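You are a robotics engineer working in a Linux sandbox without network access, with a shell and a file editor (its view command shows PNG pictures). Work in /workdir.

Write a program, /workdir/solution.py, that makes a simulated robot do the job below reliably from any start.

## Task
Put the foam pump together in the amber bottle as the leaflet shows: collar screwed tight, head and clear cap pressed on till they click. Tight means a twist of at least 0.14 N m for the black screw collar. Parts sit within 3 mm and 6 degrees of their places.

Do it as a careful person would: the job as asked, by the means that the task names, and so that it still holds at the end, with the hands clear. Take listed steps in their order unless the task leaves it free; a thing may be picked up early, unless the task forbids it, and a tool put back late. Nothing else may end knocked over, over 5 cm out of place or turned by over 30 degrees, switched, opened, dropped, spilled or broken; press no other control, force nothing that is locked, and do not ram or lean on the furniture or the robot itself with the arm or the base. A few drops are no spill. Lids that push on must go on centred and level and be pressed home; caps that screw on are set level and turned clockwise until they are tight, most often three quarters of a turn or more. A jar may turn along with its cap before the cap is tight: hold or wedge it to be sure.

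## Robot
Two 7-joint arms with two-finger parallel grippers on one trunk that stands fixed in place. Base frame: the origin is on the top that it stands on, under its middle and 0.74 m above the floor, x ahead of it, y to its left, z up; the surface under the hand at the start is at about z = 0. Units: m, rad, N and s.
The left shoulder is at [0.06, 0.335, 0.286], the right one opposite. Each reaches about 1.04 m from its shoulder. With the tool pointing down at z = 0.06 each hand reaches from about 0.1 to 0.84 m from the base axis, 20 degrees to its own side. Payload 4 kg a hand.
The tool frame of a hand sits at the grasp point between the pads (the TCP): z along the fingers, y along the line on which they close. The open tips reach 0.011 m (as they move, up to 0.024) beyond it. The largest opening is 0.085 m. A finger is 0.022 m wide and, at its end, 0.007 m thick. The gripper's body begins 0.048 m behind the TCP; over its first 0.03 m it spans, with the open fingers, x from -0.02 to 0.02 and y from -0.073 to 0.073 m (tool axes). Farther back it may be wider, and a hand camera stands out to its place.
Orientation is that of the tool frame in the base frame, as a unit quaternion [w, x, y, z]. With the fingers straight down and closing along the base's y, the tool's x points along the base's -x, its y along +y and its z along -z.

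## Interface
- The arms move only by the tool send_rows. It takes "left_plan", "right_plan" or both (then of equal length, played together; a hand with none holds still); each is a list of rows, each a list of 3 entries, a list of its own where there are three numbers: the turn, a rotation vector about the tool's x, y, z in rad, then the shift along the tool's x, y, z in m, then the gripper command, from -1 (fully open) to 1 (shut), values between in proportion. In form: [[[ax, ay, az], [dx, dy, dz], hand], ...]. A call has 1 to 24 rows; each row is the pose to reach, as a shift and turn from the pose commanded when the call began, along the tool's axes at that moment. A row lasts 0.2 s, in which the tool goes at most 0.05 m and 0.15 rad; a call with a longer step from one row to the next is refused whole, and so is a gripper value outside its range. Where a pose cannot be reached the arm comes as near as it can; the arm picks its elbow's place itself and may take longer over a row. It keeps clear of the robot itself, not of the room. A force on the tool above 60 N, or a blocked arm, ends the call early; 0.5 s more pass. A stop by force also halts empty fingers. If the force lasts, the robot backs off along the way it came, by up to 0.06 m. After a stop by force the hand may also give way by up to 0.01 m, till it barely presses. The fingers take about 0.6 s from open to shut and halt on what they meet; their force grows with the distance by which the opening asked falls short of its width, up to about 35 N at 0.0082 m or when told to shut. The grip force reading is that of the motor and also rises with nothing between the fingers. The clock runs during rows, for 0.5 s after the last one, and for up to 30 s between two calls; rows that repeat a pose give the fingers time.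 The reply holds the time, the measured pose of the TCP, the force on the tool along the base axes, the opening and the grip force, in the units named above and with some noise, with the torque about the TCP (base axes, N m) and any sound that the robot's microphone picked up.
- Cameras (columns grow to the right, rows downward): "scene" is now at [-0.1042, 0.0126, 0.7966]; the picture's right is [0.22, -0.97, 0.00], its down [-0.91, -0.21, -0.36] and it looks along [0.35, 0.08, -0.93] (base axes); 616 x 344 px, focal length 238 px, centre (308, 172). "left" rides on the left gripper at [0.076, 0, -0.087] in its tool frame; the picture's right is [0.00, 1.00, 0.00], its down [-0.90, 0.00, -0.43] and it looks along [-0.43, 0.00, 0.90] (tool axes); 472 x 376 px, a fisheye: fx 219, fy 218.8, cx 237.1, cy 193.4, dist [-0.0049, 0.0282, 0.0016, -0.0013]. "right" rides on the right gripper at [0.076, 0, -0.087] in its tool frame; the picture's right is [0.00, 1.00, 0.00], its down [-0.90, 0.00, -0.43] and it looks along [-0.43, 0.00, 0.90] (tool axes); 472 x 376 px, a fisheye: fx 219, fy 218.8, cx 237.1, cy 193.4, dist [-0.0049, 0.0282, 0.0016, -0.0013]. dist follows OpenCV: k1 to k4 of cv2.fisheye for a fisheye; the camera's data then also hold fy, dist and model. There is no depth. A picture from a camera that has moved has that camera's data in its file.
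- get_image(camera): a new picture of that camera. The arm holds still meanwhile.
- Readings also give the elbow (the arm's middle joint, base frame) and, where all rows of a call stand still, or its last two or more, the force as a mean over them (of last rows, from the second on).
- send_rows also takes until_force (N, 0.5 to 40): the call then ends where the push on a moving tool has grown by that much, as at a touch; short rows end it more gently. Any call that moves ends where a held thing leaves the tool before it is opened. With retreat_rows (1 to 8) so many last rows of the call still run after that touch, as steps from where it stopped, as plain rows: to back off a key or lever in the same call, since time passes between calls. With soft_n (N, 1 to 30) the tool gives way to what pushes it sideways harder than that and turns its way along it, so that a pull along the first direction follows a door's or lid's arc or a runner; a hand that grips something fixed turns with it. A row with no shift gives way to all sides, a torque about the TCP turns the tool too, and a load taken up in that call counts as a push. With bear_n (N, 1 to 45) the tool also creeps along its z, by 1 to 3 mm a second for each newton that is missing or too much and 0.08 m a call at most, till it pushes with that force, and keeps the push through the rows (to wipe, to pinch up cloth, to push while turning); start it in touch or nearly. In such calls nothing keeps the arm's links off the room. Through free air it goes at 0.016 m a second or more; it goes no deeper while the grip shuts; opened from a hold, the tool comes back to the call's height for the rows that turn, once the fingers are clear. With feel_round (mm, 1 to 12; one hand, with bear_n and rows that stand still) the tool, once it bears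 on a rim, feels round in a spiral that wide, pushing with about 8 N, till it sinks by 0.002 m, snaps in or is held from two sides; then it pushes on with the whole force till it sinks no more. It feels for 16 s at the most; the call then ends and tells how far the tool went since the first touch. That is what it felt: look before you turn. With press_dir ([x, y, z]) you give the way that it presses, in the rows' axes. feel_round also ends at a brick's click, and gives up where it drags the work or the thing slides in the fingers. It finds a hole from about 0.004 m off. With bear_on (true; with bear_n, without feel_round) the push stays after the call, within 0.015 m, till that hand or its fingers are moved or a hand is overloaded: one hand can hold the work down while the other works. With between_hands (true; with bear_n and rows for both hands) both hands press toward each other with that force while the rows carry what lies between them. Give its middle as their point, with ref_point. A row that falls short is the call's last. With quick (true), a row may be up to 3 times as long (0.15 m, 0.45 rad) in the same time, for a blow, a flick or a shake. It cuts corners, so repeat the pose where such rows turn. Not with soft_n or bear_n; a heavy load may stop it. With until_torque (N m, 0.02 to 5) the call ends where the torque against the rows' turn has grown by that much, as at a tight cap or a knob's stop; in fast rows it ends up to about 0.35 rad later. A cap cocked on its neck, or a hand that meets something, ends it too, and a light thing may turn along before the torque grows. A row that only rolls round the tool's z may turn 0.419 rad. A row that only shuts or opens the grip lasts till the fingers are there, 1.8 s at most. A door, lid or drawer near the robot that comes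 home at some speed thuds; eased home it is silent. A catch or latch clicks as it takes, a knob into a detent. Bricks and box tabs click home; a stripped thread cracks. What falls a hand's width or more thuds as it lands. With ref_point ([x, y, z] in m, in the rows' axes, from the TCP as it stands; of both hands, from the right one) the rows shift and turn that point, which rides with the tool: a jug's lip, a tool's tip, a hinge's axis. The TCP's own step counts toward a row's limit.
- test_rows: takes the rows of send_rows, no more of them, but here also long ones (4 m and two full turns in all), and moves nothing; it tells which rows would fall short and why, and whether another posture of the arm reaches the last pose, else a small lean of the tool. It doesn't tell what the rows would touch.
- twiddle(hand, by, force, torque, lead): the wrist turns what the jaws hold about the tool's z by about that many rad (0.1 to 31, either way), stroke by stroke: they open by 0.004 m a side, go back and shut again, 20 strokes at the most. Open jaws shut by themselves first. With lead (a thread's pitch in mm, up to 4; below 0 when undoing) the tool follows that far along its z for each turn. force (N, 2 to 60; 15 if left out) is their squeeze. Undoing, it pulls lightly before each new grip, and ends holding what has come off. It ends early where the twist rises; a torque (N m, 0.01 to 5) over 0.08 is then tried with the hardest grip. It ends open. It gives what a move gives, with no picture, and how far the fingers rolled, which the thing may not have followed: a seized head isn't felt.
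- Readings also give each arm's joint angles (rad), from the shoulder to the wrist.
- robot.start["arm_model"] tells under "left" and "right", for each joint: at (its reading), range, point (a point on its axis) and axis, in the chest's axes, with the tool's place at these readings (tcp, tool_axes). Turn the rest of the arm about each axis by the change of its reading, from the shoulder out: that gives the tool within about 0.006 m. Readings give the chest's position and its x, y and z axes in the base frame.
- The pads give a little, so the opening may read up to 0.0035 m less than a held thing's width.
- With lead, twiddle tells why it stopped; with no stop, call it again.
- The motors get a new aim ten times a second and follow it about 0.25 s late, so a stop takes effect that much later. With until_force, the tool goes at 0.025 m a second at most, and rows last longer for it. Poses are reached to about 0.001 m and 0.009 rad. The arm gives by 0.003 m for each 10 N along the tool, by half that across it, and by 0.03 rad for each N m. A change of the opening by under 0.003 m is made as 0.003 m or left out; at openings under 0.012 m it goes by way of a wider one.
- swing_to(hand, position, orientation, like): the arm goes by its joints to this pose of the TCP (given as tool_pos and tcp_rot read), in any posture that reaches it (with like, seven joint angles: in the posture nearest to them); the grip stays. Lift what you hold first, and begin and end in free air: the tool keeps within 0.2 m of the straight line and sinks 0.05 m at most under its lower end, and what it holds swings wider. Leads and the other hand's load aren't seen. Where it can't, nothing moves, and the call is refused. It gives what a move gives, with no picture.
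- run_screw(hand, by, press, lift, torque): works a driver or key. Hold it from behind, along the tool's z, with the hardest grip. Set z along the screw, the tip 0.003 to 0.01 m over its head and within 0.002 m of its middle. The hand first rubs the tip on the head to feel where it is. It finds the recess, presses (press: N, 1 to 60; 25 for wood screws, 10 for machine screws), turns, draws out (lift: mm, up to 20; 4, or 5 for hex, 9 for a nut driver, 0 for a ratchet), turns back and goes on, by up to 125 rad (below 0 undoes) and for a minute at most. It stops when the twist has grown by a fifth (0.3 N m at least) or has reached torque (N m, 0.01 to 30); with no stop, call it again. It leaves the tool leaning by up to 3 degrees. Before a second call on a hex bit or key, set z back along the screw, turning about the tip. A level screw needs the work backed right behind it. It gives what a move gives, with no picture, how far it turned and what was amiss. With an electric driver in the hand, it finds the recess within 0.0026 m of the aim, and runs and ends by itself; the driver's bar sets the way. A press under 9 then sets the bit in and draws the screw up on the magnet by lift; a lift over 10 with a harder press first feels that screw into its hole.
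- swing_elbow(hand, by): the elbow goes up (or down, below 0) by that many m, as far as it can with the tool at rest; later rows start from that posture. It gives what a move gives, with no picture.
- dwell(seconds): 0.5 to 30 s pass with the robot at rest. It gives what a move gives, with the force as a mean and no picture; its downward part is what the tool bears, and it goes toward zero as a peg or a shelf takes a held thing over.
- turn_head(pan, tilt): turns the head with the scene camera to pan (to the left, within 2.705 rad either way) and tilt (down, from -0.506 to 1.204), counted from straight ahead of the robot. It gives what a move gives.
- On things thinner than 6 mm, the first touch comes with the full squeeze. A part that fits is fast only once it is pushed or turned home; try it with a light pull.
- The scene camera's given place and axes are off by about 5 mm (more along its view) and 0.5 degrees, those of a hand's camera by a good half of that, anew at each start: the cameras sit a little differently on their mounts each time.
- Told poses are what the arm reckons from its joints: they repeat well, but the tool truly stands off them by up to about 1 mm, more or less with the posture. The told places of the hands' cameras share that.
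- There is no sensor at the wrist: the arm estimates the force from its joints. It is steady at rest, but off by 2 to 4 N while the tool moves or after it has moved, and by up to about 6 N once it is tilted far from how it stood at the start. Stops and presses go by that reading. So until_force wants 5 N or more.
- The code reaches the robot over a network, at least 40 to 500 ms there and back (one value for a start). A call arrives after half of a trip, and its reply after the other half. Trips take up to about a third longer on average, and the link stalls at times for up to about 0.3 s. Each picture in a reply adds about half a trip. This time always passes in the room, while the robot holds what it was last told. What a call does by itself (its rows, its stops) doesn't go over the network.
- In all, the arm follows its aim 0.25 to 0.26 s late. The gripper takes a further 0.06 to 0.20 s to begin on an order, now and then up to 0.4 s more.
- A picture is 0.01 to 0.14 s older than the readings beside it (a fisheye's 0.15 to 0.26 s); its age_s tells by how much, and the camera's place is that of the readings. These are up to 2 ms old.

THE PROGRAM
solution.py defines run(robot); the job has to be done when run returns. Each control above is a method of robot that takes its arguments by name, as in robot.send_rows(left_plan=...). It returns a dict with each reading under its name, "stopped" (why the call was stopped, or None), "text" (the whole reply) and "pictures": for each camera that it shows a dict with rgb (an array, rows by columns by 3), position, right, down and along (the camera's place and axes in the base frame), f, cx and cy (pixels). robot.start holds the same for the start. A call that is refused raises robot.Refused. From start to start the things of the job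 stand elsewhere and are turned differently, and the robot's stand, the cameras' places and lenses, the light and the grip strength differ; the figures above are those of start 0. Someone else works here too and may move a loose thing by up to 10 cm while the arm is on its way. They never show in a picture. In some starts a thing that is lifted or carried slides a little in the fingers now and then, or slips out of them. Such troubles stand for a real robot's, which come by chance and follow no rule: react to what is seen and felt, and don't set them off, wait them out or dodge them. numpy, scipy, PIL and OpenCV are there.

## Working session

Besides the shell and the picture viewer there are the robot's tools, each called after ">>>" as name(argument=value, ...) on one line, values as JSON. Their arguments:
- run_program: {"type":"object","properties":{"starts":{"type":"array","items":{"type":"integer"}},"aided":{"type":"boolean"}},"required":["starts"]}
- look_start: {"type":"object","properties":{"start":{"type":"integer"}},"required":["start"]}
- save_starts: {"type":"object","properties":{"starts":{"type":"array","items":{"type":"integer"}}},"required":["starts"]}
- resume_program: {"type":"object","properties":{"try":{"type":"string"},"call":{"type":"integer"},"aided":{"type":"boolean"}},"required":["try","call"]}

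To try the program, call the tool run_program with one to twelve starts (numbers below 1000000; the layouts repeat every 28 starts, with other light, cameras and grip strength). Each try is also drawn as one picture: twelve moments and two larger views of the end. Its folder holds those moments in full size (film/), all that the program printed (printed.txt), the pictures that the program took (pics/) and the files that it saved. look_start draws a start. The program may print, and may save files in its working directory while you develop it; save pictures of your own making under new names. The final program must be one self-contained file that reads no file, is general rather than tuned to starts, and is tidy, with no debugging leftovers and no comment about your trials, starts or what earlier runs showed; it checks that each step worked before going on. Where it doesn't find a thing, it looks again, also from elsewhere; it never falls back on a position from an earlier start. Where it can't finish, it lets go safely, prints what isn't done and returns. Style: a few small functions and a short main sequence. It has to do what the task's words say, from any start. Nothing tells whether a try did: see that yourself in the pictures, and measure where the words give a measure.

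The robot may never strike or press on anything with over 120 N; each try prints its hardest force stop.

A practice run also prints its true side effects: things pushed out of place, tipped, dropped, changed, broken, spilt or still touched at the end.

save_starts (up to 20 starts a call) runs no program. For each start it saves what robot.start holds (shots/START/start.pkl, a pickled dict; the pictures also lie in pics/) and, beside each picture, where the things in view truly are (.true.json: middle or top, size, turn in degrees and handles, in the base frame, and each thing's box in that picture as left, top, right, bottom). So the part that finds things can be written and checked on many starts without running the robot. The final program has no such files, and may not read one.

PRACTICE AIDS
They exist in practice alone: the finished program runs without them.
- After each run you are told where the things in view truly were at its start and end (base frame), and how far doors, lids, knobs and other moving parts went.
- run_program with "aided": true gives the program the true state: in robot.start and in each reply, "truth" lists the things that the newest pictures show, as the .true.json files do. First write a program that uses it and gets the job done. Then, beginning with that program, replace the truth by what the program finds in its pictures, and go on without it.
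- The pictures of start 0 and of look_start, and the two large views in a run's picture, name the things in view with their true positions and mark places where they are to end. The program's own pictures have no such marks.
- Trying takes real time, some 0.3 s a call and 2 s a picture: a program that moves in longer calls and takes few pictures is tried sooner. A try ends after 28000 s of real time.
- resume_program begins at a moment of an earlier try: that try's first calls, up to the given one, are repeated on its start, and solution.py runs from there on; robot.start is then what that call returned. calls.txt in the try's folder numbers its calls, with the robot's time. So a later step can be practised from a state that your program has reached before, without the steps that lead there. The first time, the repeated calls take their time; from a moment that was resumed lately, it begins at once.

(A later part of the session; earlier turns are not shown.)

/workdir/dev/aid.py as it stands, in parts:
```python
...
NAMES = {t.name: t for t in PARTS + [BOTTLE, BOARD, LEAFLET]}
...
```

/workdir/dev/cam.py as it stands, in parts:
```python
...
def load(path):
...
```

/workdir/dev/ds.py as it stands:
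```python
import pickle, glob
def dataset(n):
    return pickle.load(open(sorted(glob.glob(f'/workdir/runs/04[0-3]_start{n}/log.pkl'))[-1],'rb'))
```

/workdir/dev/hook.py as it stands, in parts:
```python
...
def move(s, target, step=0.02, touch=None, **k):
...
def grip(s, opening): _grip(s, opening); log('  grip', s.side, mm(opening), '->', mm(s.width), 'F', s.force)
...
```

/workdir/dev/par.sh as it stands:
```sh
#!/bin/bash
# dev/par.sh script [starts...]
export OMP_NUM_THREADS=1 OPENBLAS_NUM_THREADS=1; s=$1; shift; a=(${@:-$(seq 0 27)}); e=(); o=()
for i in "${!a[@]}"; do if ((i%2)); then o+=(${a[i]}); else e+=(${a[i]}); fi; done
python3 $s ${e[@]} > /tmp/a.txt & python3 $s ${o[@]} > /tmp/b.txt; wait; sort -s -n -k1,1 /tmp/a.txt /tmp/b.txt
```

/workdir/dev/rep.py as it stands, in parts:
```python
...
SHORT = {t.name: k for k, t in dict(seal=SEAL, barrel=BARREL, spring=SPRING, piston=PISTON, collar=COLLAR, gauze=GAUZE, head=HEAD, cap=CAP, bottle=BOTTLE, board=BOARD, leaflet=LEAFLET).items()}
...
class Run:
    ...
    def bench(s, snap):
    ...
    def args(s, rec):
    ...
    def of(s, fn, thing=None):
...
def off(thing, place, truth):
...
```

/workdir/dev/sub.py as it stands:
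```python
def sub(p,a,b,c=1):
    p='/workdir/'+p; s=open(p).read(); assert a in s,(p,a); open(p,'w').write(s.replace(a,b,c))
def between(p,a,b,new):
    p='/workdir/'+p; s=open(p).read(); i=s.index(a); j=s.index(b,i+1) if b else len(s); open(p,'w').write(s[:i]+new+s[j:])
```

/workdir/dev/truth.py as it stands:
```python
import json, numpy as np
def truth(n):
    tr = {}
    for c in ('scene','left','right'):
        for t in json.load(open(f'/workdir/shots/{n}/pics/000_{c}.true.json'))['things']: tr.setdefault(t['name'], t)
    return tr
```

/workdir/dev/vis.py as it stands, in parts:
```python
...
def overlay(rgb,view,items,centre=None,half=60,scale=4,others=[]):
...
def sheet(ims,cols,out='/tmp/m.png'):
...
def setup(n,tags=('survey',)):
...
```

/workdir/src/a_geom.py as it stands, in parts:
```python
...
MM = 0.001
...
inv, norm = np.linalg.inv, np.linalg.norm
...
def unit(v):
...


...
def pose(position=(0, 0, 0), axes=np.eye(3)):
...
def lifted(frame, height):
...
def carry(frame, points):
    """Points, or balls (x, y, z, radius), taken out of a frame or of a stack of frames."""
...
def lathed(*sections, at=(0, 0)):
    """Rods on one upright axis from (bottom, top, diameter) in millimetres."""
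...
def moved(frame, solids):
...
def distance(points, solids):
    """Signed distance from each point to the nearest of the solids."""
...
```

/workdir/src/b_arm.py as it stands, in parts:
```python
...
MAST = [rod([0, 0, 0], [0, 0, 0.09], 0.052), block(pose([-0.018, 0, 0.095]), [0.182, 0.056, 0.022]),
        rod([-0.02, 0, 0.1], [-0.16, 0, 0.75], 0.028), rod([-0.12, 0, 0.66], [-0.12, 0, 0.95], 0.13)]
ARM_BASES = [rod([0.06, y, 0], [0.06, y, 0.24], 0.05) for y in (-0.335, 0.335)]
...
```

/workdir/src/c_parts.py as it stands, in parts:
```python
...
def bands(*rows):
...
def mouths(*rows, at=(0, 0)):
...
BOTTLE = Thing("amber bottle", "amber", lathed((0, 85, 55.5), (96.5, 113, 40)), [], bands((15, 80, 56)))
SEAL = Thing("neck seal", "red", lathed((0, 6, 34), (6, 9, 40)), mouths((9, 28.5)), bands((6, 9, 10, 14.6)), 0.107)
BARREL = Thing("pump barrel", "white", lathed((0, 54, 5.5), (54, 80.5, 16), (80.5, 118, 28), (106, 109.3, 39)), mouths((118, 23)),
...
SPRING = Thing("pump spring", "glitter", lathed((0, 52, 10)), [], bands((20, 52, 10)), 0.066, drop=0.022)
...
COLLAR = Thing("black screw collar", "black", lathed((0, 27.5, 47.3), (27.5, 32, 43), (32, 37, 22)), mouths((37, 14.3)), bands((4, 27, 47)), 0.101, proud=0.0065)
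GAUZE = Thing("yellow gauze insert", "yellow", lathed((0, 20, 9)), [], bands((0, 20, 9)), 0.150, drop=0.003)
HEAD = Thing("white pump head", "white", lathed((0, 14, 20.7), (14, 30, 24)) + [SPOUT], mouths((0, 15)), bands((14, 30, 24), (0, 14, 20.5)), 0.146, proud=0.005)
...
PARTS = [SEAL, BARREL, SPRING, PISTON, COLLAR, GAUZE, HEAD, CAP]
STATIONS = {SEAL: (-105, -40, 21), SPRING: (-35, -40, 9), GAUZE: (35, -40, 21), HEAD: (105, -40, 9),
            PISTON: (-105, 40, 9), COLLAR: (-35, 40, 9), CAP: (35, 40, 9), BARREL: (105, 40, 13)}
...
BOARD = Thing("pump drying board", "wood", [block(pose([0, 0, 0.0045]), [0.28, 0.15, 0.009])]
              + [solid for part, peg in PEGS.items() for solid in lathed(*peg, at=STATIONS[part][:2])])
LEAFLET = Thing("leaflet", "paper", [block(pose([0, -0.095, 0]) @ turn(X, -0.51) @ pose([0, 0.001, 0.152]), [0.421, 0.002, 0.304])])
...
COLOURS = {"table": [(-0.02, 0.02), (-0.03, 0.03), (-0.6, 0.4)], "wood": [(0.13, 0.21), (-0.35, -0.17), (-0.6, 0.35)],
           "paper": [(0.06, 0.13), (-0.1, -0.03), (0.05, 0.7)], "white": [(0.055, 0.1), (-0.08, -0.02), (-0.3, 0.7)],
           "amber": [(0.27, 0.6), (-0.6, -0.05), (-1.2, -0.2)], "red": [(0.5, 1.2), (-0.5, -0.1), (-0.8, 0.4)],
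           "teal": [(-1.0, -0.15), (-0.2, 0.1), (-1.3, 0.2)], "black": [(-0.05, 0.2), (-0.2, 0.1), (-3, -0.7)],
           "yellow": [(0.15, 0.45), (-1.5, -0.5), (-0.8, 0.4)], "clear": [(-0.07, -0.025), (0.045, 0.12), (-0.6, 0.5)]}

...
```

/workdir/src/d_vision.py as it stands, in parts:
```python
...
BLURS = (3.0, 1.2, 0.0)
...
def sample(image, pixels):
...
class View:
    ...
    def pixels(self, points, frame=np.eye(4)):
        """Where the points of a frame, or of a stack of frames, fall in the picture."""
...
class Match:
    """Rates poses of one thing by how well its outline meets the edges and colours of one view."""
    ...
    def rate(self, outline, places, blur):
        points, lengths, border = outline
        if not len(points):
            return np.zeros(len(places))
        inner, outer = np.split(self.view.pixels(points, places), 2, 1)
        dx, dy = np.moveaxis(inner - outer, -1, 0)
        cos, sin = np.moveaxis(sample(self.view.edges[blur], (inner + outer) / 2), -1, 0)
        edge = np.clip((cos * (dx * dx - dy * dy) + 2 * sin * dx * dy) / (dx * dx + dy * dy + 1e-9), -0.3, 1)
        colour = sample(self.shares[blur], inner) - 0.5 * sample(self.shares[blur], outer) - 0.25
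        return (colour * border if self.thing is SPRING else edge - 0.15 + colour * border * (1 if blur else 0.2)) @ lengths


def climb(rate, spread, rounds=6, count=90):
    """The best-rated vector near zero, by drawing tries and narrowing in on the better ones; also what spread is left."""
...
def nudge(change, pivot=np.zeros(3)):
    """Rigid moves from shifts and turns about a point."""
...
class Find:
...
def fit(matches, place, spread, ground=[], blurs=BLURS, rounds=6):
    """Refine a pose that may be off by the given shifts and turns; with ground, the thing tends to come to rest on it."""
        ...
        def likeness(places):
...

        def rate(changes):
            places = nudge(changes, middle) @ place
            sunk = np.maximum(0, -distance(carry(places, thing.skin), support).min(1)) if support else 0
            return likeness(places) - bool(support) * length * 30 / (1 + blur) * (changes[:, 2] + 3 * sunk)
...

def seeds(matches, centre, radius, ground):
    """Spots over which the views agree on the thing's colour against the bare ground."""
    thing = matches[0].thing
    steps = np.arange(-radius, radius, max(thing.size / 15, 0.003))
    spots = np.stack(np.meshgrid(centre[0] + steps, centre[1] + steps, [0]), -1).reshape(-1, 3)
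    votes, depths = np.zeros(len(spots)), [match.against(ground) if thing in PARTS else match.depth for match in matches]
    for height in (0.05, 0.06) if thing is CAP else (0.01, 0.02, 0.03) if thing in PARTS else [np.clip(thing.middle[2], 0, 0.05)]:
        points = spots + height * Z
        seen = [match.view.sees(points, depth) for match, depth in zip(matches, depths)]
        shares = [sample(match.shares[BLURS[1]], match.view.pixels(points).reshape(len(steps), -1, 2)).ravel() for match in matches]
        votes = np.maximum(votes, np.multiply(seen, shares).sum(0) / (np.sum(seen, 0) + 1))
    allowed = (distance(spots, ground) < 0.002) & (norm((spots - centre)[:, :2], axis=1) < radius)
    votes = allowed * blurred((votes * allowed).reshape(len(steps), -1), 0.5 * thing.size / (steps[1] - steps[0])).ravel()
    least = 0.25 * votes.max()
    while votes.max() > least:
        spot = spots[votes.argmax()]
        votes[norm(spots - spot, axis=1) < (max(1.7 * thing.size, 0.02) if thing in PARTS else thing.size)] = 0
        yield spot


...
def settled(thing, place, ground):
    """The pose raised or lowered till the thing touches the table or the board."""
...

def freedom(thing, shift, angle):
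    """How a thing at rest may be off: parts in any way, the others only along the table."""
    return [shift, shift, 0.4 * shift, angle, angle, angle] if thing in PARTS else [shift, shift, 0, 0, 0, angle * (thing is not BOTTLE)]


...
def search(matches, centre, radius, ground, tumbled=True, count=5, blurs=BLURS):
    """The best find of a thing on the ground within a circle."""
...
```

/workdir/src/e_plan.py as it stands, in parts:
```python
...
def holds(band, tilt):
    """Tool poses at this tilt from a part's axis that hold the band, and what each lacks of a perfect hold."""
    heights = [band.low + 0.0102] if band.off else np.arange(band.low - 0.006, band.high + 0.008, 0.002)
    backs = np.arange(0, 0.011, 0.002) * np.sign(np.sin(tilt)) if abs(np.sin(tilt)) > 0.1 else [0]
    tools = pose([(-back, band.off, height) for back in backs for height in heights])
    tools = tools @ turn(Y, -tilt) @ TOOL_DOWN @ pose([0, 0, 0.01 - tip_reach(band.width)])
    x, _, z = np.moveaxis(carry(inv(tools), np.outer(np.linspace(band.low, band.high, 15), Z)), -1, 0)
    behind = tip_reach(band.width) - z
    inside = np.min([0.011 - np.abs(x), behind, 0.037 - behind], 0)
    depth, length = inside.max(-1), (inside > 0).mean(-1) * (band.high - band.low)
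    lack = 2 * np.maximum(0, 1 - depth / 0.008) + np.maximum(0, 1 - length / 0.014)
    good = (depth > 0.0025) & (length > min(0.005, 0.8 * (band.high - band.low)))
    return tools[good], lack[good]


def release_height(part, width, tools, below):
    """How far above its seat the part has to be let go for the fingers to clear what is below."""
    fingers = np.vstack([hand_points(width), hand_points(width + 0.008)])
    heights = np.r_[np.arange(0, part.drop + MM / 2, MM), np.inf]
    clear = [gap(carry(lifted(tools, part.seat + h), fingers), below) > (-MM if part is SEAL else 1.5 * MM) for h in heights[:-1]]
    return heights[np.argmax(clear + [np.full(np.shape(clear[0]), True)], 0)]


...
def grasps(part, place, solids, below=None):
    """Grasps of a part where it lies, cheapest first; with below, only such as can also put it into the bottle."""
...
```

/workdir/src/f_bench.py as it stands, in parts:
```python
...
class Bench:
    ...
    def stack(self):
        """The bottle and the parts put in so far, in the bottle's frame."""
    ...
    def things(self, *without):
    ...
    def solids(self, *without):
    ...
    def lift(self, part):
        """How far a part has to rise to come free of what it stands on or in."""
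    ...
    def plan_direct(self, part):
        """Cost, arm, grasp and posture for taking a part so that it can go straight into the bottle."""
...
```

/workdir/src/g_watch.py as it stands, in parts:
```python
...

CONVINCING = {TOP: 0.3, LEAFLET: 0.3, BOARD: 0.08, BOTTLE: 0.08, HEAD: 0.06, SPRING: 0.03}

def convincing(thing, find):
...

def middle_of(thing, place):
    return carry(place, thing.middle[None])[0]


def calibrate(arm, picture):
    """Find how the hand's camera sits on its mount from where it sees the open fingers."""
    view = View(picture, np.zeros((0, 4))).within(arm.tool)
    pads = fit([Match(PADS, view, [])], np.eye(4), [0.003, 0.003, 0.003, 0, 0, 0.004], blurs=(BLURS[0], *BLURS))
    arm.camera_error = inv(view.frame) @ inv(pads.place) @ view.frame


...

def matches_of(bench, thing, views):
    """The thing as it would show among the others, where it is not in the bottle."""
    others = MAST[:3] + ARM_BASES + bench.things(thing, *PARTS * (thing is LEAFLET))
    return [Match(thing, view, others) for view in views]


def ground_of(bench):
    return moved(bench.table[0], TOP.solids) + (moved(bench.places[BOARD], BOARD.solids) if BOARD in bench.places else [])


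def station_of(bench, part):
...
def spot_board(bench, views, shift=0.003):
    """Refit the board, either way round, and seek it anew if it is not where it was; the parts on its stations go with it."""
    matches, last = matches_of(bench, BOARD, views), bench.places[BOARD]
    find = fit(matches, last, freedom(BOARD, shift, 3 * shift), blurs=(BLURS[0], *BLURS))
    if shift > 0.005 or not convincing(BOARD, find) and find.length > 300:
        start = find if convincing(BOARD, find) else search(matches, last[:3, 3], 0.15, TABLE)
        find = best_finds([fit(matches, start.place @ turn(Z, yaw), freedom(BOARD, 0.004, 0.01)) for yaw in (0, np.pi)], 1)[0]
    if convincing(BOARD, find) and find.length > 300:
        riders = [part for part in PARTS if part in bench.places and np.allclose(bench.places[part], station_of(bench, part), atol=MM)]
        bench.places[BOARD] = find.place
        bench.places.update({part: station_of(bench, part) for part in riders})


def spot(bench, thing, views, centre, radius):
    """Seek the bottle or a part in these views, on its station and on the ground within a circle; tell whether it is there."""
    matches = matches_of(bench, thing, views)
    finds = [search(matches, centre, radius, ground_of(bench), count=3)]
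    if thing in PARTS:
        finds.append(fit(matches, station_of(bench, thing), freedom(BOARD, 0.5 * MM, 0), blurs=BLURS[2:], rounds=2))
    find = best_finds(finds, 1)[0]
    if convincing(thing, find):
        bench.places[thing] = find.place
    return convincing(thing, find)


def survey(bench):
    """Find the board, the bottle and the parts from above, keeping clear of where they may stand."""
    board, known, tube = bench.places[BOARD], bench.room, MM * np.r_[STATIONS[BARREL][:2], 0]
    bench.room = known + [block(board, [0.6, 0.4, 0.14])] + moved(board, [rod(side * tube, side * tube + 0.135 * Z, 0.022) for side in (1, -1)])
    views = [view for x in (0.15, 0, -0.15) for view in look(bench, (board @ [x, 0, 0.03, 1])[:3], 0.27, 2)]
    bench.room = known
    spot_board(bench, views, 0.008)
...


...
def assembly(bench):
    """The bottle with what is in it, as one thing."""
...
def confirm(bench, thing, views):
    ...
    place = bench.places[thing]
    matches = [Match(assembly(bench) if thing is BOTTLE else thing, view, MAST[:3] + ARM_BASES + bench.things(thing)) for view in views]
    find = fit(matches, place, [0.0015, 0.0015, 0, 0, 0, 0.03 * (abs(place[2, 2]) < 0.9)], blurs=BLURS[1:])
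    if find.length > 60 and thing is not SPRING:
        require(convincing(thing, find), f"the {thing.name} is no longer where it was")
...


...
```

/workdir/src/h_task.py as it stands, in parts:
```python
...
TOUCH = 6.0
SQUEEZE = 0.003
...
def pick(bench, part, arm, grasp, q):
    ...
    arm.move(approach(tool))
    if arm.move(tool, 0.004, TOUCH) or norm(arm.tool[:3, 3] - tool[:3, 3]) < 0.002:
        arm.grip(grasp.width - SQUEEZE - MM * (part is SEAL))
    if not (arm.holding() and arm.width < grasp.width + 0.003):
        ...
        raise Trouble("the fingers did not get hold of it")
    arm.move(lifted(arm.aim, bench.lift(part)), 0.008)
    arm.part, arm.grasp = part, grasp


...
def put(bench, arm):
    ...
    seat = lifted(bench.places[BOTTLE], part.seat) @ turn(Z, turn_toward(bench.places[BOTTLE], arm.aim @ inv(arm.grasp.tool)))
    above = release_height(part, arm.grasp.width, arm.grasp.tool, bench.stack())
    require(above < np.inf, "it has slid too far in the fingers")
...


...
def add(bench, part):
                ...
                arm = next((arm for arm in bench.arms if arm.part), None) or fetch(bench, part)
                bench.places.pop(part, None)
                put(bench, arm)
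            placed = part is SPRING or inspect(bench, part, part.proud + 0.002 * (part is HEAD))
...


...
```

```bash
cd /workdir && cat > dev/t2.py <<'EOF'
from vis import *
ims=[]
for n in (7,12,20):
    th=GAUZE
    c,pl,views,rgbs,others,ground=setup(n,(SPRING.name,HEAD.name))
    st=pl[BOARD]@pose(MM*np.array(STATIONS[th]))
    for v,rgb in list(zip(views,rgbs))[:4]:
        ims.append(overlay(rgb,v,[(th,st)],st[:3,3]+.01*Z,22,7))
sheet(ims,4)
EOF
cd dev && python3 t2.py; cat ../shots/7/pics/*scene*.true.json 2>/dev/null | python3 -c "
import json,sys
d=json.load(sys.stdin); 
for t in (d if isinstance(d,list) else d.get('things',d.values())): print(t)" | grep -i "gauze\|spring"
```

```text
{'name': 'pump spring', 'centre': [0.112, -0.055, 0.035], 'size': [0.01, 0.01, 0.052], 'yaw': -90.0, 'tilt': 0, 'foot_top_z': [0.009, 0.061]}
{'name': 'yellow gauze insert', 'centre': [0.112, -0.125, 0.031], 'size': [0.009, 0.009, 0.02], 'yaw': -90.0, 'tilt': 0, 'foot_top_z': [0.021, 0.041]}
```

View /tmp/m.png

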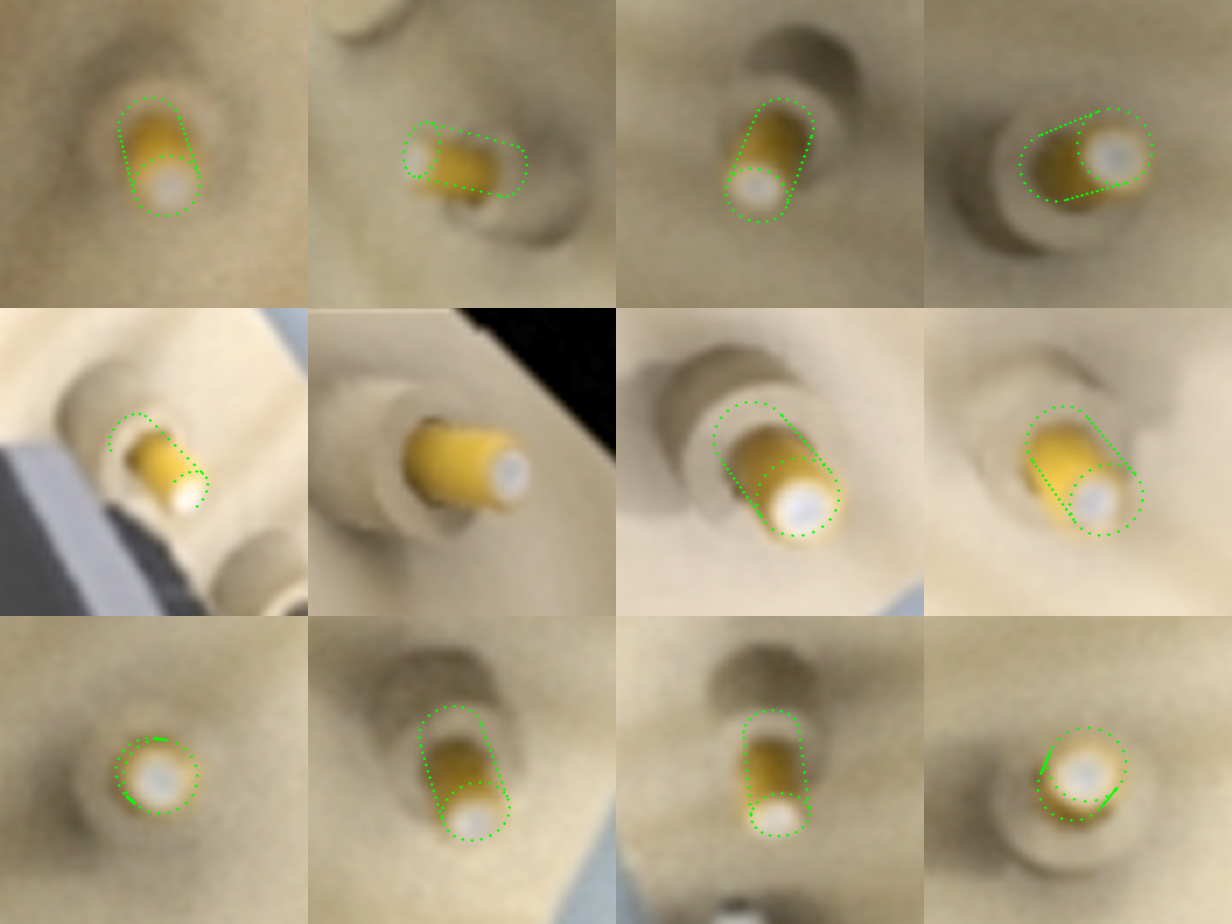

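```bash
cd /workdir && python3 - <<'EOF'
import sys; sys.path.insert(0,'dev')
from sub import *
sub('src/c_parts.py','lathed((0, 20, 9)), [], bands((0, 20, 9))','lathed((0, 20, 9)), mouths((0, 6.2), (20, 6.2)), bands((0, 20, 9))')
sub('src/d_vision.py','''        return (colour * border if self.thing is SPRING else edge - 0.15 + colour * border * (1 if blur else 0.2)) @ lengths''','''        edgy, tinted = {SPRING: (0, 1), GAUZE: (1, 1)}.get(self.thing, (1, 1 if blur else 0.2))
        return (edgy * (edge - 0.15) + tinted * colour * border) @ lengths''')
EOF
cat > dev/t.py <<'EOF'
from vis import *
for n in map(int,sys.argv[1:]):
    th=GAUZE
    out=[]
    c,pl,views,rgbs,others,ground=setup(n,(SPRING.name,))
    oth=others+[s for k,p in pl.items() if k not in (th,BOARD,SPRING) and k in NAMES.values() and k is not LEAFLET for s in moved(p,k.solids)]
    st=pl[BOARD]@pose(MM*np.array(STATIONS[th]))
    for rng in ([(0.15, 0.45), (-1.5, -0.5), (-0.8, 0.4)],[(0.12, 0.45), (-1.5, -0.42), (-1.0, 0.6)]):
        COLOURS['yellow']=rng
        ms=[Match(th,v,oth,moved(pl[BOARD],BOARD.solids)) for v in views]
        h=fit(ms,st,[.0007,.0007,0,0,0,0],blurs=BLURS[1:],rounds=3)
        e=fit(ms,pl[BOARD]@pose(MM*np.array(STATIONS[SPRING])*[1,1,0]+MM*STATIONS[th][2]*Z),[.0007,.0007,0,0,0,0],blurs=BLURS[1:],rounds=3)
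        out.append('home %.2f/%4d %s other %5.2f'%(h.quality,h.length,np.round(1000*(h.place-st)[:2,3],1),e.quality))
    hs=[sample(v.hues,v.pixels(st[None,:3,3]+.012*Z+0.0045*unit((v.eye-st[:3,3])*[1,1,0]))[None])[0,0] for v in views]
    print(n,' | '.join(out),*np.round(hs,2))
EOF
cd dev && ./par.sh t.py 0 2 3 4 7 9 12 13 16 18 20 22 25 26
```

```text
0 home 0.18/ 120 [-1.7  0.5] other -0.12 | home 0.16/ 120 [-1.8  0.7] other -0.12 [ 0.34 -1.06 -0.86] [ 0.32 -1.11 -0.58]
2 home 0.14/ 135 [ 0.7 -0.6] other -0.18 | home 0.17/ 135 [ 0.7 -0.9] other -0.18 [ 0.3  -0.89 -0.43] [ 0.34 -1.04 -0.81]
3 home 0.20/ 120 [0.1 1.3] other -0.13 | home 0.22/ 120 [0.1 1.2] other -0.13 [ 0.27 -0.56 -0.39] [ 0.33 -1.14 -0.64]
4 home 0.11/ 125 [-0.4 -0.1] other -0.06 | home 0.14/ 125 [-0.6 -0. ] other -0.06 [ 0.3  -0.77 -0.73] [ 0.31 -0.83 -0.36]
7 home 0.19/ 127 [-0.3  1.6] other -0.12 | home 0.23/ 127 [-0.2  1.9] other -0.11 [ 0.33 -1.12 -0.97] [ 0.31 -0.93 -0.96]
9 home 0.09/ 127 [-0.3 -0.6] other -0.16 | home 0.10/ 127 [-0.1 -0.3] other -0.16 [ 0.24 -0.42 -0.32] [ 0.34 -0.9  -0.94]
12 home 0.13/ 145 [-0.8 -1.8] other -0.19 | home 0.16/ 145 [-0.8 -1.4] other -0.19 [ 0.32 -0.73 -0.74] [ 0.3  -1.11 -0.3 ]
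13 home 0.21/ 119 [-0.2  0.8] other -0.09 | home 0.24/ 119 [-0.2  0.4] other -0.09 [ 0.34 -1.13 -0.9 ] [ 0.34 -0.94 -0.73]
16 home 0.20/ 127 [0.3 0.9] other -0.18 | home 0.22/ 127 [0.4 0.9] other -0.18 [ 0.33 -0.98 -0.79] [ 0.33 -1.06 -0.48]
18 home 0.17/ 118 [0.6 0.8] other -0.09 | home 0.20/ 118 [0.6 0.9] other -0.09 [ 0.32 -0.86 -0.61] [ 0.35 -1.09 -0.86]
20 home 0.06/ 118 [-0.5  0.7] other -0.17 | home 0.09/ 118 [-0.4  1.5] other -0.16 [ 0.34 -1.03 -0.97] [ 0.28 -0.63 -0.49]
22 home 0.20/ 129 [0.1 1.2] other -0.13 | home 0.21/ 129 [0.1 1.2] other -0.13 [ 0.32 -1.   -1.  ] [ 0.29 -0.79 -0.65]
25 home 0.18/ 122 [1.  1.1] other -0.13 | home 0.19/ 122 [0.7 1. ] other -0.13 [ 0.33 -1.01 -0.8 ] [ 0.31 -0.97 -0.63]
26 home 0.18/ 120 [-0.4 -0.1] other -0.14 | home 0.17/ 120 [-0.4  0.1] other -0.14 [ 0.32 -0.91 -0.81] [ 0.34 -1.03 -0.85]
```

```bash
cd /workdir && python3 - <<'EOF'
import sys; sys.path.insert(0,'dev')
from sub import *
sub('src/c_parts.py','"yellow": [(0.15, 0.45), (-1.5, -0.5), (-0.8, 0.4)]','"yellow": [(0.12, 0.45), (-1.5, -0.42), (-1.0, 0.6)]')
between('src/d_vision.py','''        def rate(changes):
            places = nudge''','def seeds(','''        def sunk(places):
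            return np.maximum(0, -distance(carry(places, thing.skin), support).min(1)) if support else np.zeros(1)

        def rate(changes):
            places = nudge(changes, middle) @ place
            return likeness(places) - bool(support) * length * 30 / (1 + blur) * (changes[:, 2] + 3 * sunk(places))
        place = nudge(climb(rate, np.multiply(spread, 0.4 ** stage), rounds), middle) @ place
    return Find(place, (likeness(place[None]) - 100 * length * np.maximum(0, sunk(place[None]) - 0.004))[0], length)


''')
sub('src/d_vision.py','''def freedom(''','''def rested(thing, place, ground):
    """A found pose put right: upright where it nearly is, and on the ground where it nearly touches it."""
    if abs(place[2, 2]) > 0.99:
        place = nudge(np.r_[0, 0, 0, np.cross(place[:3, 2], Z) * np.sign(place[2, 2])], middle_of(thing, place)) @ place
    return settled(thing, place, ground) if abs(settled(thing, place, ground) - place).max() < 0.004 else place


def middle_of(thing, place):
    return carry(place, thing.middle[None])[0]


def freedom(''')
between('src/g_watch.py','def middle_of','def calibrate','')
sub('src/g_watch.py','HEAD: 0.06, SPRING: 0.03}','HEAD: 0.06, GAUZE: 0.04}')
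between('src/g_watch.py','def matches_of','def ground_of','''def matches_of(bench, thing, views):
    """The thing as it would show among the others."""
    others = MAST[:3] + ARM_BASES + bench.things(thing)
    close = moved(bench.places[BOARD], BOARD.solids[1:]) if thing in PARTS else []
    return [Match(assembly(bench) if thing is BOTTLE else thing, view, others, close) for view in views]


''')
sub('src/g_watch.py','''        riders = [part for part in PARTS if part in bench.places and np.allclose(bench.places[part], station_of(bench, part), atol=MM)]
        bench.places[BOARD] = find.place
        bench.places.update({part: station_of(bench, part) for part in riders})
''','''        for thing, place in bench.places.items():
            if distance(middle_of(thing, place) * [1, 1, 0], moved(last, BOARD.solids)) < MM:
                bench.places[thing] = find.place @ inv(last) @ place
''')
between('src/g_watch.py','''    matches = matches_of(bench, thing, views)
    finds = [search''','def survey','''    matches, ground = matches_of(bench, thing, views), ground_of(bench)
    find = search(matches, centre, radius, ground, count=3)
    find.place = rested(thing, find.place, ground)
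    if thing in PARTS:
        home = fit(matches, station_of(bench, thing), freedom(BOARD, 0.7 * MM, 0), blurs=BLURS[1:], rounds=3)
        find = home if home.score > 0.85 * find.score else find
    if convincing(thing, find):
        bench.places[thing] = find.place
    return convincing(thing, find)


''')
sub('src/g_watch.py','''    matches = [Match(assembly(bench) if thing is BOTTLE else thing, view, MAST[:3] + ARM_BASES + bench.things(thing)) for view in views]
    find = fit(matches, place,''','''    find = fit(matches_of(bench, thing, views), place,''')
sub('src/g_watch.py',"if find.length > 60 and thing is not SPRING:","if find.length > 60:")
sub('src/h_task.py','''    if arm.move(tool, 0.004, TOUCH) or norm(arm.tool[:3, 3] - tool[:3, 3]) < 0.002:
        arm.grip(grasp.width - SQUEEZE - MM * (part is SEAL))''','''    if arm.move(lifted(tool, -0.002 * (part is SEAL)), 0.004, TOUCH) or norm(arm.tool[:3, 3] - tool[:3, 3]) < 0.002:
        arm.grip(grasp.width - SQUEEZE - MM * (part is SEAL))''')
sub('src/h_task.py','''    arm.move(lifted(arm.aim, bench.lift(part)), 0.008)
    arm.part, arm.grasp = part, grasp
''','''    grasp.tool = inv(bench.places[part]) @ lifted(tool, arm.tool[2, 3] - tool[2, 3])
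    arm.move(lifted(arm.aim, bench.lift(part)), 0.008)
    arm.part, arm.grasp = part, grasp
    del bench.places[part]
''')
sub('src/h_task.py','''                bench.places.pop(part, None)
''','')
EOF
grep -n "thing is BOTTLE\|thing is not BOTTLE" src/*.py | cut -c1-170
```

```text
src/d_vision.py:224:        ways = turn(Z, around(1 if thing is BOTTLE else 24))
src/d_vision.py:253:    return [shift, shift, 0.4 * shift, angle, angle, angle] if thing in PARTS else [shift, shift, 0, 0, 0, angle * (thing is not BOTTLE)]
src/g_watch.py:46:    return [Match(assembly(bench) if thing is BOTTLE else thing, view, others, close) for view in views]
src/g_watch.py:119:    views = look(bench, centre + (0.07 if thing is BOTTLE else 0.03) * Z, 0.2, 2)
```

```bash
cd /workdir && python3 - <<'EOF'
import sys; sys.path.insert(0,'dev')
from sub import *
sub('src/g_watch.py','def matches_of(bench, thing, views):','def matches_of(bench, thing, views, shape=None):')
sub('src/g_watch.py','Match(assembly(bench) if thing is BOTTLE else thing, view, others, close)','Match(shape or thing, view, others, close)')
sub('src/g_watch.py','fit(matches_of(bench, thing, views), place,','fit(matches_of(bench, thing, views, thing is BOTTLE and assembly(bench)), place,')
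sub('src/e_plan.py','def release_height(part, width, tools, below):','def release_height(part, width, tools, below, room=1.5 * MM):')
sub('src/e_plan.py','> (-MM if part is SEAL else 1.5 * MM) for h','> room - 2.5 * MM * (part is SEAL) for h')
sub('src/h_task.py','arm.grasp.tool, bench.stack())','arm.grasp.tool, bench.stack(), 0)')
sub('src/c_parts.py','bands((6, 9, 10, 14.6)), 0.107)','bands((6, 9, 10, 14.6)), 0.107, drop=0.002)')
EOF
dev/build.sh dev/aid.py dev/hook.py
```

```text
(no output)
```

>>> run_program(starts=[24,19], aided=true)

```text
start 24: the program ran to its end; ended at 327 s after 94 calls; force stops 0; side effects: none; picture: runs/046_start24/film.png
truly, at the start (base frame, m): amber bottle middle [0.199, 0.166, 0.057], turned -102.0 degrees; neck seal middle [0.112, 0.015, 0.026], turned -90.0 degrees; pump barrel middle [0.192, -0.195, 0.072], turned -90.0 degrees; pump spring middle [0.112, -0.055, 0.035], turned -90.0 degrees; teal piston middle [0.172, 0.005, 0.035], turned -25.0 degrees; yellow gauze insert middle [0.112, -0.125, 0.031], turned -90.0 degrees; black screw collar middle [0.192, -0.055, 0.028], turned -90.0 degrees; white pump head middle [0.032, -0.241, 0.011], turned -141.0 degrees; clear dust cap middle [0.192, -0.125, 0.036], turned -90.0 degrees; leaflet middle [0.414, 0.129, 0.133], turned -81.0 degrees; pump drying board middle [0.152, -0.09, 0.047], turned -90.0 degrees
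truly, at the end (base frame, m): amber bottle middle [0.199, 0.166, 0.057], turned -102.0 degrees; neck seal middle [0.112, 0.015, 0.026], turned -90.0 degrees; pump barrel middle [0.192, -0.195, 0.072], turned -90.0 degrees; pump spring middle [0.112, -0.055, 0.035], turned -90.0 degrees; teal piston middle [0.172, 0.005, 0.035], turned -25.0 degrees; yellow gauze insert middle [0.112, -0.125, 0.031], turned -90.0 degrees; black screw collar middle [0.192, -0.055, 0.028], turned -90.0 degrees; white pump head middle [0.032, -0.241, 0.011], turned -141.0 degrees; clear dust cap middle [0.192, -0.125, 0.036], turned -90.0 degrees
neck seal: neither hand can get at it
neck seal: neither hand can get at it
neck seal: neither hand can get at it
neck seal: neither hand can get at it
neck seal: neither hand can get at it
neck seal: neither hand can get at it
neck seal: neither hand can get at it
neck seal: neither hand can get at it
gave up on the neck seal
Not done: neck seal, pump barrel, pump spring, teal piston, black screw collar, yellow gauze insert, white pump head, clear dust cap
calls 94 t 326.6 cpu 84

start 19: the program ran to its end; ended at 284 s after 89 calls; force stops 0; side effects: none; picture: runs/046_start19/film.png
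truly, at the start (base frame, m): amber bottle middle [0.197, 0.152, 0.057], turned -123.0 degrees; neck seal middle [0.112, 0.015, 0.026], turned -90.0 degrees; pump barrel middle [0.192, -0.195, 0.072], turned -90.0 degrees; pump spring middle [0.112, -0.055, 0.035], turned -90.0 degrees; teal piston middle [0.22, 0.098, 0.009], turned -4.0 degrees; yellow gauze insert middle [0.112, -0.125, 0.031], turned -90.0 degrees; black screw collar middle [0.192, -0.055, 0.028], turned -90.0 degrees; white pump head middle [0.057, -0.156, 0.011], turned -177.0 degrees; clear dust cap middle [0.192, -0.125, 0.036], turned -90.0 degrees; leaflet middle [0.435, 0.272, 0.133], turned -89.0 degrees
truly, at the end (base frame, m): amber bottle middle [0.197, 0.152, 0.057], turned -123.0 degrees; neck seal middle [0.112, 0.015, 0.026], turned -90.0 degrees; pump barrel middle [0.192, -0.195, 0.072], turned -90.0 degrees; pump spring middle [0.112, -0.055, 0.035], turned -90.0 degrees; teal piston middle [0.22, 0.098, 0.009], turned -4.0 degrees; yellow gauze insert middle [0.112, -0.125, 0.031], turned -90.0 degrees; black screw collar middle [0.192, -0.055, 0.028], turned -90.0 degrees; white pump head middle [0.057, -0.156, 0.011], turned -177.0 degrees; clear dust cap middle [0.192, -0.125, 0.036], turned -90.0 degrees
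neck seal: neither hand can get at it
neck seal: neither hand can get at it
neck seal: neither hand can get at it
neck seal: neither hand can get at it
neck seal: neither hand can get at it
neck seal: neither hand can get at it
neck seal: neither hand can get at it
neck seal: neither hand can get at it
gave up on the neck seal
Not done: neck seal, pump barrel, pump spring, teal piston, black screw collar, yellow gauze insert, white pump head, clear dust cap
calls 89 t 283.9 cpu 85
```

```bash
cd /workdir && python3 - <<'EOF'
import sys; sys.path.insert(0,'dev')
from sub import *
sub('src/e_plan.py','band.low + 0.0102','band.low + 0.0112')
sub('src/h_task.py','lifted(tool, -0.002 * (part is SEAL))','lifted(tool, -0.003 * (part is SEAL))')
EOF
cat > dev/t.py <<'EOF'
from rep import *
for n in ('046_start24','046_start19'):
    r=Run(n)
    b,_=r.args(r.of('add')[0])
    print({SHORT[k.name]:off(k,v,r.of('add')[0]['truth']) for k,v in b.places.items()})
    for part in PARTS:
        t0=time.time(); p=b.plan_direct(part); print(SHORT[part.name],p and (round(p[0],1),p[1].side),round(time.time()-t0,1)); del b.places[part]; b.built.append(part)
EOF
cd dev; python3 t.py
```

```text
{'leaflet': '[0.7 0.8 9.1] tilt 0/0', 'board': '[-0.1 1.0 -0.5] tilt 0/0', 'bottle': '[-0.1 -0.4 -0.5] tilt 0/0', 'seal': '[-0.5 1.2 -0.5] tilt 0/0', 'collar': '[-0.1 0.9 -0.5] tilt 0/0', 'piston': '[0.0 1.3 0.0] tilt 0/0', 'barrel': '[-0.2 0.0 -0.0] tilt 0/0', 'head': '[0.3 0.6 -2.1] tilt 90/90', 'cap': '[0.3 -0.4 -0.5] tilt 0/0', 'spring': '[-0.3 0.7 -0.0] tilt 0/0'}
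seal None 0.0
barrel (np.float64(2.0), 'left') 0.7
spring (np.float64(1.6), 'right') 0.8
piston (np.float64(0.2), 'right') 0.3
collar (np.float64(0.4), 'right') 0.2Traceback (most recent call last):
  File "/workdir/dev/t.py", line 7, in <module>
    t0=time.time(); p=b.plan_direct(part); print(SHORT[part.name],p and (round(p[0],1),p[1].side),round(time.time()-t0,1)); del b.places[part]; b.built.append(part)
                      ~~~~~~~~~~~~~^^^^^^
  File "<string>", line 967, in plan_direct
KeyError: Thing(name='yellow gauze insert', colour='yellow', solids=[(array([[1.  , 0.  , 0.  , 0.  ],
       [0.  , 1.  , 0.  , 0.  ],
       [0.  , 0.  , 1.  , 0.01],
       [0.  , 0.  , 0.  , 1.  ]]), array([0.005,   inf, 0.01 ]))], holes=[(array([[1., 0., 0., 0.],
       [0., 1., 0., 0.],
       [0., 0., 1., 0.],
       [0., 0., 0., 1.]]), array([0.003,   inf, 0.   ])), (array([[1.  , 0.  , 0.  , 0.  ],
       [0.  , 1.  , 0.  , 0.  ],
       [0.  , 0.  , 1.  , 0.02],
       [0.  , 0.  , 0.  , 1.  ]]), array([0.003,   inf, 0.   ]))], bands=(Band(low=np.float64(0.0), high=np.float64(0.02), width=np.float64(0.009000000000000001), off=0.0),), seat=0.15, proud=0.0, drop=0.003, rest=90.0)
```

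```bash
cd /workdir && grep -h "spot" runs/046_start*/log.txt | grep -v "bottle\|board" | awk '$1<25' | cut -c1-120; cat > dev/t.py <<'EOF'
from rep import *
r=Run('046_start24')
b,_=r.args(r.of('add')[0])
band=SEAL.bands[0]; tools,lack=holds(band,0); print(tools,lack)
print(len(list(grasps(SEAL,b.places[SEAL],b.solids(SEAL)))))
EOF
cd dev; python3 t.py
```

```text
  19    56  spot seal -> True q0.36/989 [0.9 -0.1 -0.5] tilt 0/0 cpu 4.1
  19    56  spot gauze -> True q0.05/276 [1.4 0.3 0.0] tilt 0/0 cpu 1.2
  19    56  spot collar -> True q0.28/2500 [0.9 -0.0 -0.5] tilt 0/0 cpu 5.1
  19    56  spot piston -> True q0.36/445 [1.4 -0.7 0.8] tilt 95/96 cpu 2.1
  19    56  spot barrel -> True q0.27/1700 [0.7 -0.1 0.0] tilt 0/0 cpu 4.8
  19    56  spot head -> True q0.15/722 [1.3 -0.6 -0.7] tilt 90/88 cpu 7.2
  19    56  spot cap -> True q0.30/1043 [1.1 0.4 -0.5] tilt 0/0 cpu 2.2
  19    56  spot spring -> True q0.38/238 [1.6 0.9 -0.0] tilt 0/0 cpu 1.7
  23    96   spot seal -> True q0.48/520 [1.0 0.1 -0.5] tilt 0/0 cpu 2.6
  21    59  spot seal -> True q0.41/1017 [-0.5 1.2 -0.5] tilt 0/0 cpu 4.2
  21    59  spot gauze -> False q0.03/273 ? cpu 1.2
  21    59  spot collar -> True q0.22/2443 [-0.1 0.9 -0.5] tilt 0/0 cpu 5.7
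  21    59  spot piston -> True q0.34/844 [0.0 1.3 0.0] tilt 0/0 cpu 2.1
  21    59  spot barrel -> True q0.17/1657 [-0.2 0.0 -0.0] tilt 0/0 cpu 4.6
  21    59  spot head -> True q0.12/531 [0.3 0.6 -2.1] tilt 90/90 cpu 6.9
  21    59  spot cap -> True q0.17/1042 [0.3 -0.4 -0.5] tilt 0/0 cpu 2.2
  21    59  spot spring -> True q0.36/314 [-0.3 0.7 -0.0] tilt 0/0 cpu 1.8
[] []
0
```

```bash
cd /workdir && python3 - <<'EOF'
import sys; sys.path.insert(0,'dev')
from sub import *
sub('src/e_plan.py','band.low + 0.0112','band.low + 0.0102')
sub('src/c_parts.py','bands((6, 9, 10, 14.6))','bands((7, 10, 10, 14.6))')
sub('src/g_watch.py','GAUZE: 0.04','GAUZE: 0.02')
EOF
cat > dev/t.py <<'EOF'
from rep import *
for n in ('046_start24','046_start19'):
    r=Run(n)
    b,_=r.args(r.of('add')[0]); b.places.setdefault(GAUZE,station_of(b,GAUZE))
    for part in PARTS:
        t0=time.time(); p=b.plan_direct(part); print(SHORT[part.name],p and (round(float(p[0]),1),p[1].side),round(time.time()-t0,1),end='; '); del b.places[part]; b.built.append(part)
EOF
cd dev; python3 t.py;  ./build.sh dev/aid.py dev/hook.py
```

```text
seal (3.5, 'right') 0.3; barrel (2.0, 'left') 0.7; spring (1.6, 'right') 0.8; piston (0.2, 'right') 0.2; collar (0.4, 'right') 0.2; gauze (1.2, 'left') 0.5; head (2.5, 'left') 0.8; cap (1.1, 'left') 0.3; seal (3.5, 'right') 0.2; barrel (2.0, 'left') 0.6; spring (1.5, 'right') 0.8; piston (4.1, 'right') 0.4; collar (0.4, 'right') 0.2; gauze (1.2, 'left') 0.5; head (3.9, 'left') 0.5; cap (1.0, 'left') 0.3; 
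```

>>> run_program(starts=[24,19], aided=true)

```text
start 24: the program ran to its end; ended at 277 s after 102 calls; force stops 0; side effects: fp seal is still touched; picture: runs/047_start24/film.png
truly, at the start (base frame, m): amber bottle middle [0.199, 0.166, 0.057], turned -102.0 degrees; neck seal middle [0.112, 0.015, 0.026], turned -90.0 degrees; pump barrel middle [0.192, -0.195, 0.072], turned -90.0 degrees; pump spring middle [0.112, -0.055, 0.035], turned -90.0 degrees; teal piston middle [0.172, 0.005, 0.035], turned -25.0 degrees; yellow gauze insert middle [0.112, -0.125, 0.031], turned -90.0 degrees; black screw collar middle [0.192, -0.055, 0.028], turned -90.0 degrees; white pump head middle [0.032, -0.241, 0.011], turned -141.0 degrees; clear dust cap middle [0.192, -0.125, 0.036], turned -90.0 degrees; leaflet middle [0.414, 0.129, 0.133], turned -81.0 degrees; pump drying board middle [0.152, -0.09, 0.047], turned -90.0 degrees
truly, at the end (base frame, m): amber bottle middle [0.199, 0.166, 0.057], turned -102.0 degrees; neck seal middle [-0.035, -0.569, 0.228], turned -131.0 degrees; pump barrel middle [0.198, 0.166, 0.066], turned -26.0 degrees; pump spring middle [0.112, -0.055, 0.035], turned -90.0 degrees; teal piston middle [0.172, 0.004, 0.035], turned -25.0 degrees; black screw collar middle [0.192, -0.055, 0.028], turned -90.0 degrees; white pump head middle [0.032, -0.241, 0.011], turned -141.0 degrees; clear dust cap middle [0.192, -0.126, 0.036], turned -90.0 degrees; leaflet middle [0.414, 0.129, 0.133], turned -81.0 degrees; pump drying board middle [0.152, -0.09, 0.047], turned -90.0 degrees
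neck seal: the fingers did not get hold of it
pump barrel: it is not in its place
      ~~~~~^^^^^^^^^^^^^
  File "solution.py", line 1255, in fetch
    locate(bench, part)
    ~~~~~~^^^^^^^^^^^^^
  File "solution.py", line 1553, in wrapper
    try: res = fn(*a, **k); return res
               ~~^^^^^^^^^
  File "solution.py", line 1155, in locate
    spot_board(bench, views)
    ~~~~~~~~~~^^^^^^^^^^^^^^
  File "solution.py", line 1553, in wrapper
    try: res = fn(*a, **k); return res
               ~~^^^^^^^^^
  File "solution.py", line 1117, in spot_board
    find = fit(matches, last, freedom(BOARD, shift, 3 * shift), blurs=(BLURS[0], *BLURS))
  File "solution.py", line 632, in fit
    thing = matches[0].thing
            ~~~~~~~^^^
IndexError: list index out of range

calls 102 t 276.7 cpu 67

start 19: the program ran to its end; ended at 458 s after 173 calls; force stops 0; side effects: none; picture: runs/047_start19/film.png
truly, at the start (base frame, m): amber bottle middle [0.197, 0.152, 0.057], turned -123.0 degrees; neck seal middle [0.112, 0.015, 0.026], turned -90.0 degrees; pump barrel middle [0.192, -0.195, 0.072], turned -90.0 degrees; pump spring middle [0.112, -0.055, 0.035], turned -90.0 degrees; teal piston middle [0.22, 0.098, 0.009], turned -4.0 degrees; yellow gauze insert middle [0.112, -0.125, 0.031], turned -90.0 degrees; black screw collar middle [0.192, -0.055, 0.028], turned -90.0 degrees; white pump head middle [0.057, -0.156, 0.011], turned -177.0 degrees; clear dust cap middle [0.192, -0.125, 0.036], turned -90.0 degrees; leaflet middle [0.435, 0.272, 0.133], turned -89.0 degrees
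truly, at the end (base frame, m): amber bottle middle [0.197, 0.152, 0.057], turned -123.0 degrees; neck seal middle [0.197, 0.152, 0.112], turned -136.0 degrees; pump barrel middle [0.197, 0.151, 0.069], turned -62.0 degrees; pump spring middle [0.397, -0.044, 0.005], turned 105.0 degrees; teal piston middle [0.22, 0.098, 0.009], turned -4.0 degrees; yellow gauze insert middle [0.112, -0.125, 0.031], turned -90.0 degrees; black screw collar middle [0.192, -0.055, 0.028], turned -90.0 degrees; white pump head middle [0.057, -0.156, 0.011], turned -177.0 degrees; clear dust cap middle [0.192, -0.125, 0.036], turned -90.0 degrees
pump spring: it has slid too far in the fingers
pump spring: it has slid too far in the fingers
pump spring: it has slid too far in the fingers
pump spring: it has slid too far in the fingers
pump spring: it has slid too far in the fingers
pump spring: it has slid too far in the fingers
pump spring: it has slid too far in the fingers
pump spring: it has slid too far in the fingers
gave up on the pump spring
Not done: pump spring, teal piston, black screw collar, yellow gauze insert, white pump head, clear dust cap
calls 173 t 457.8 cpu 73
```

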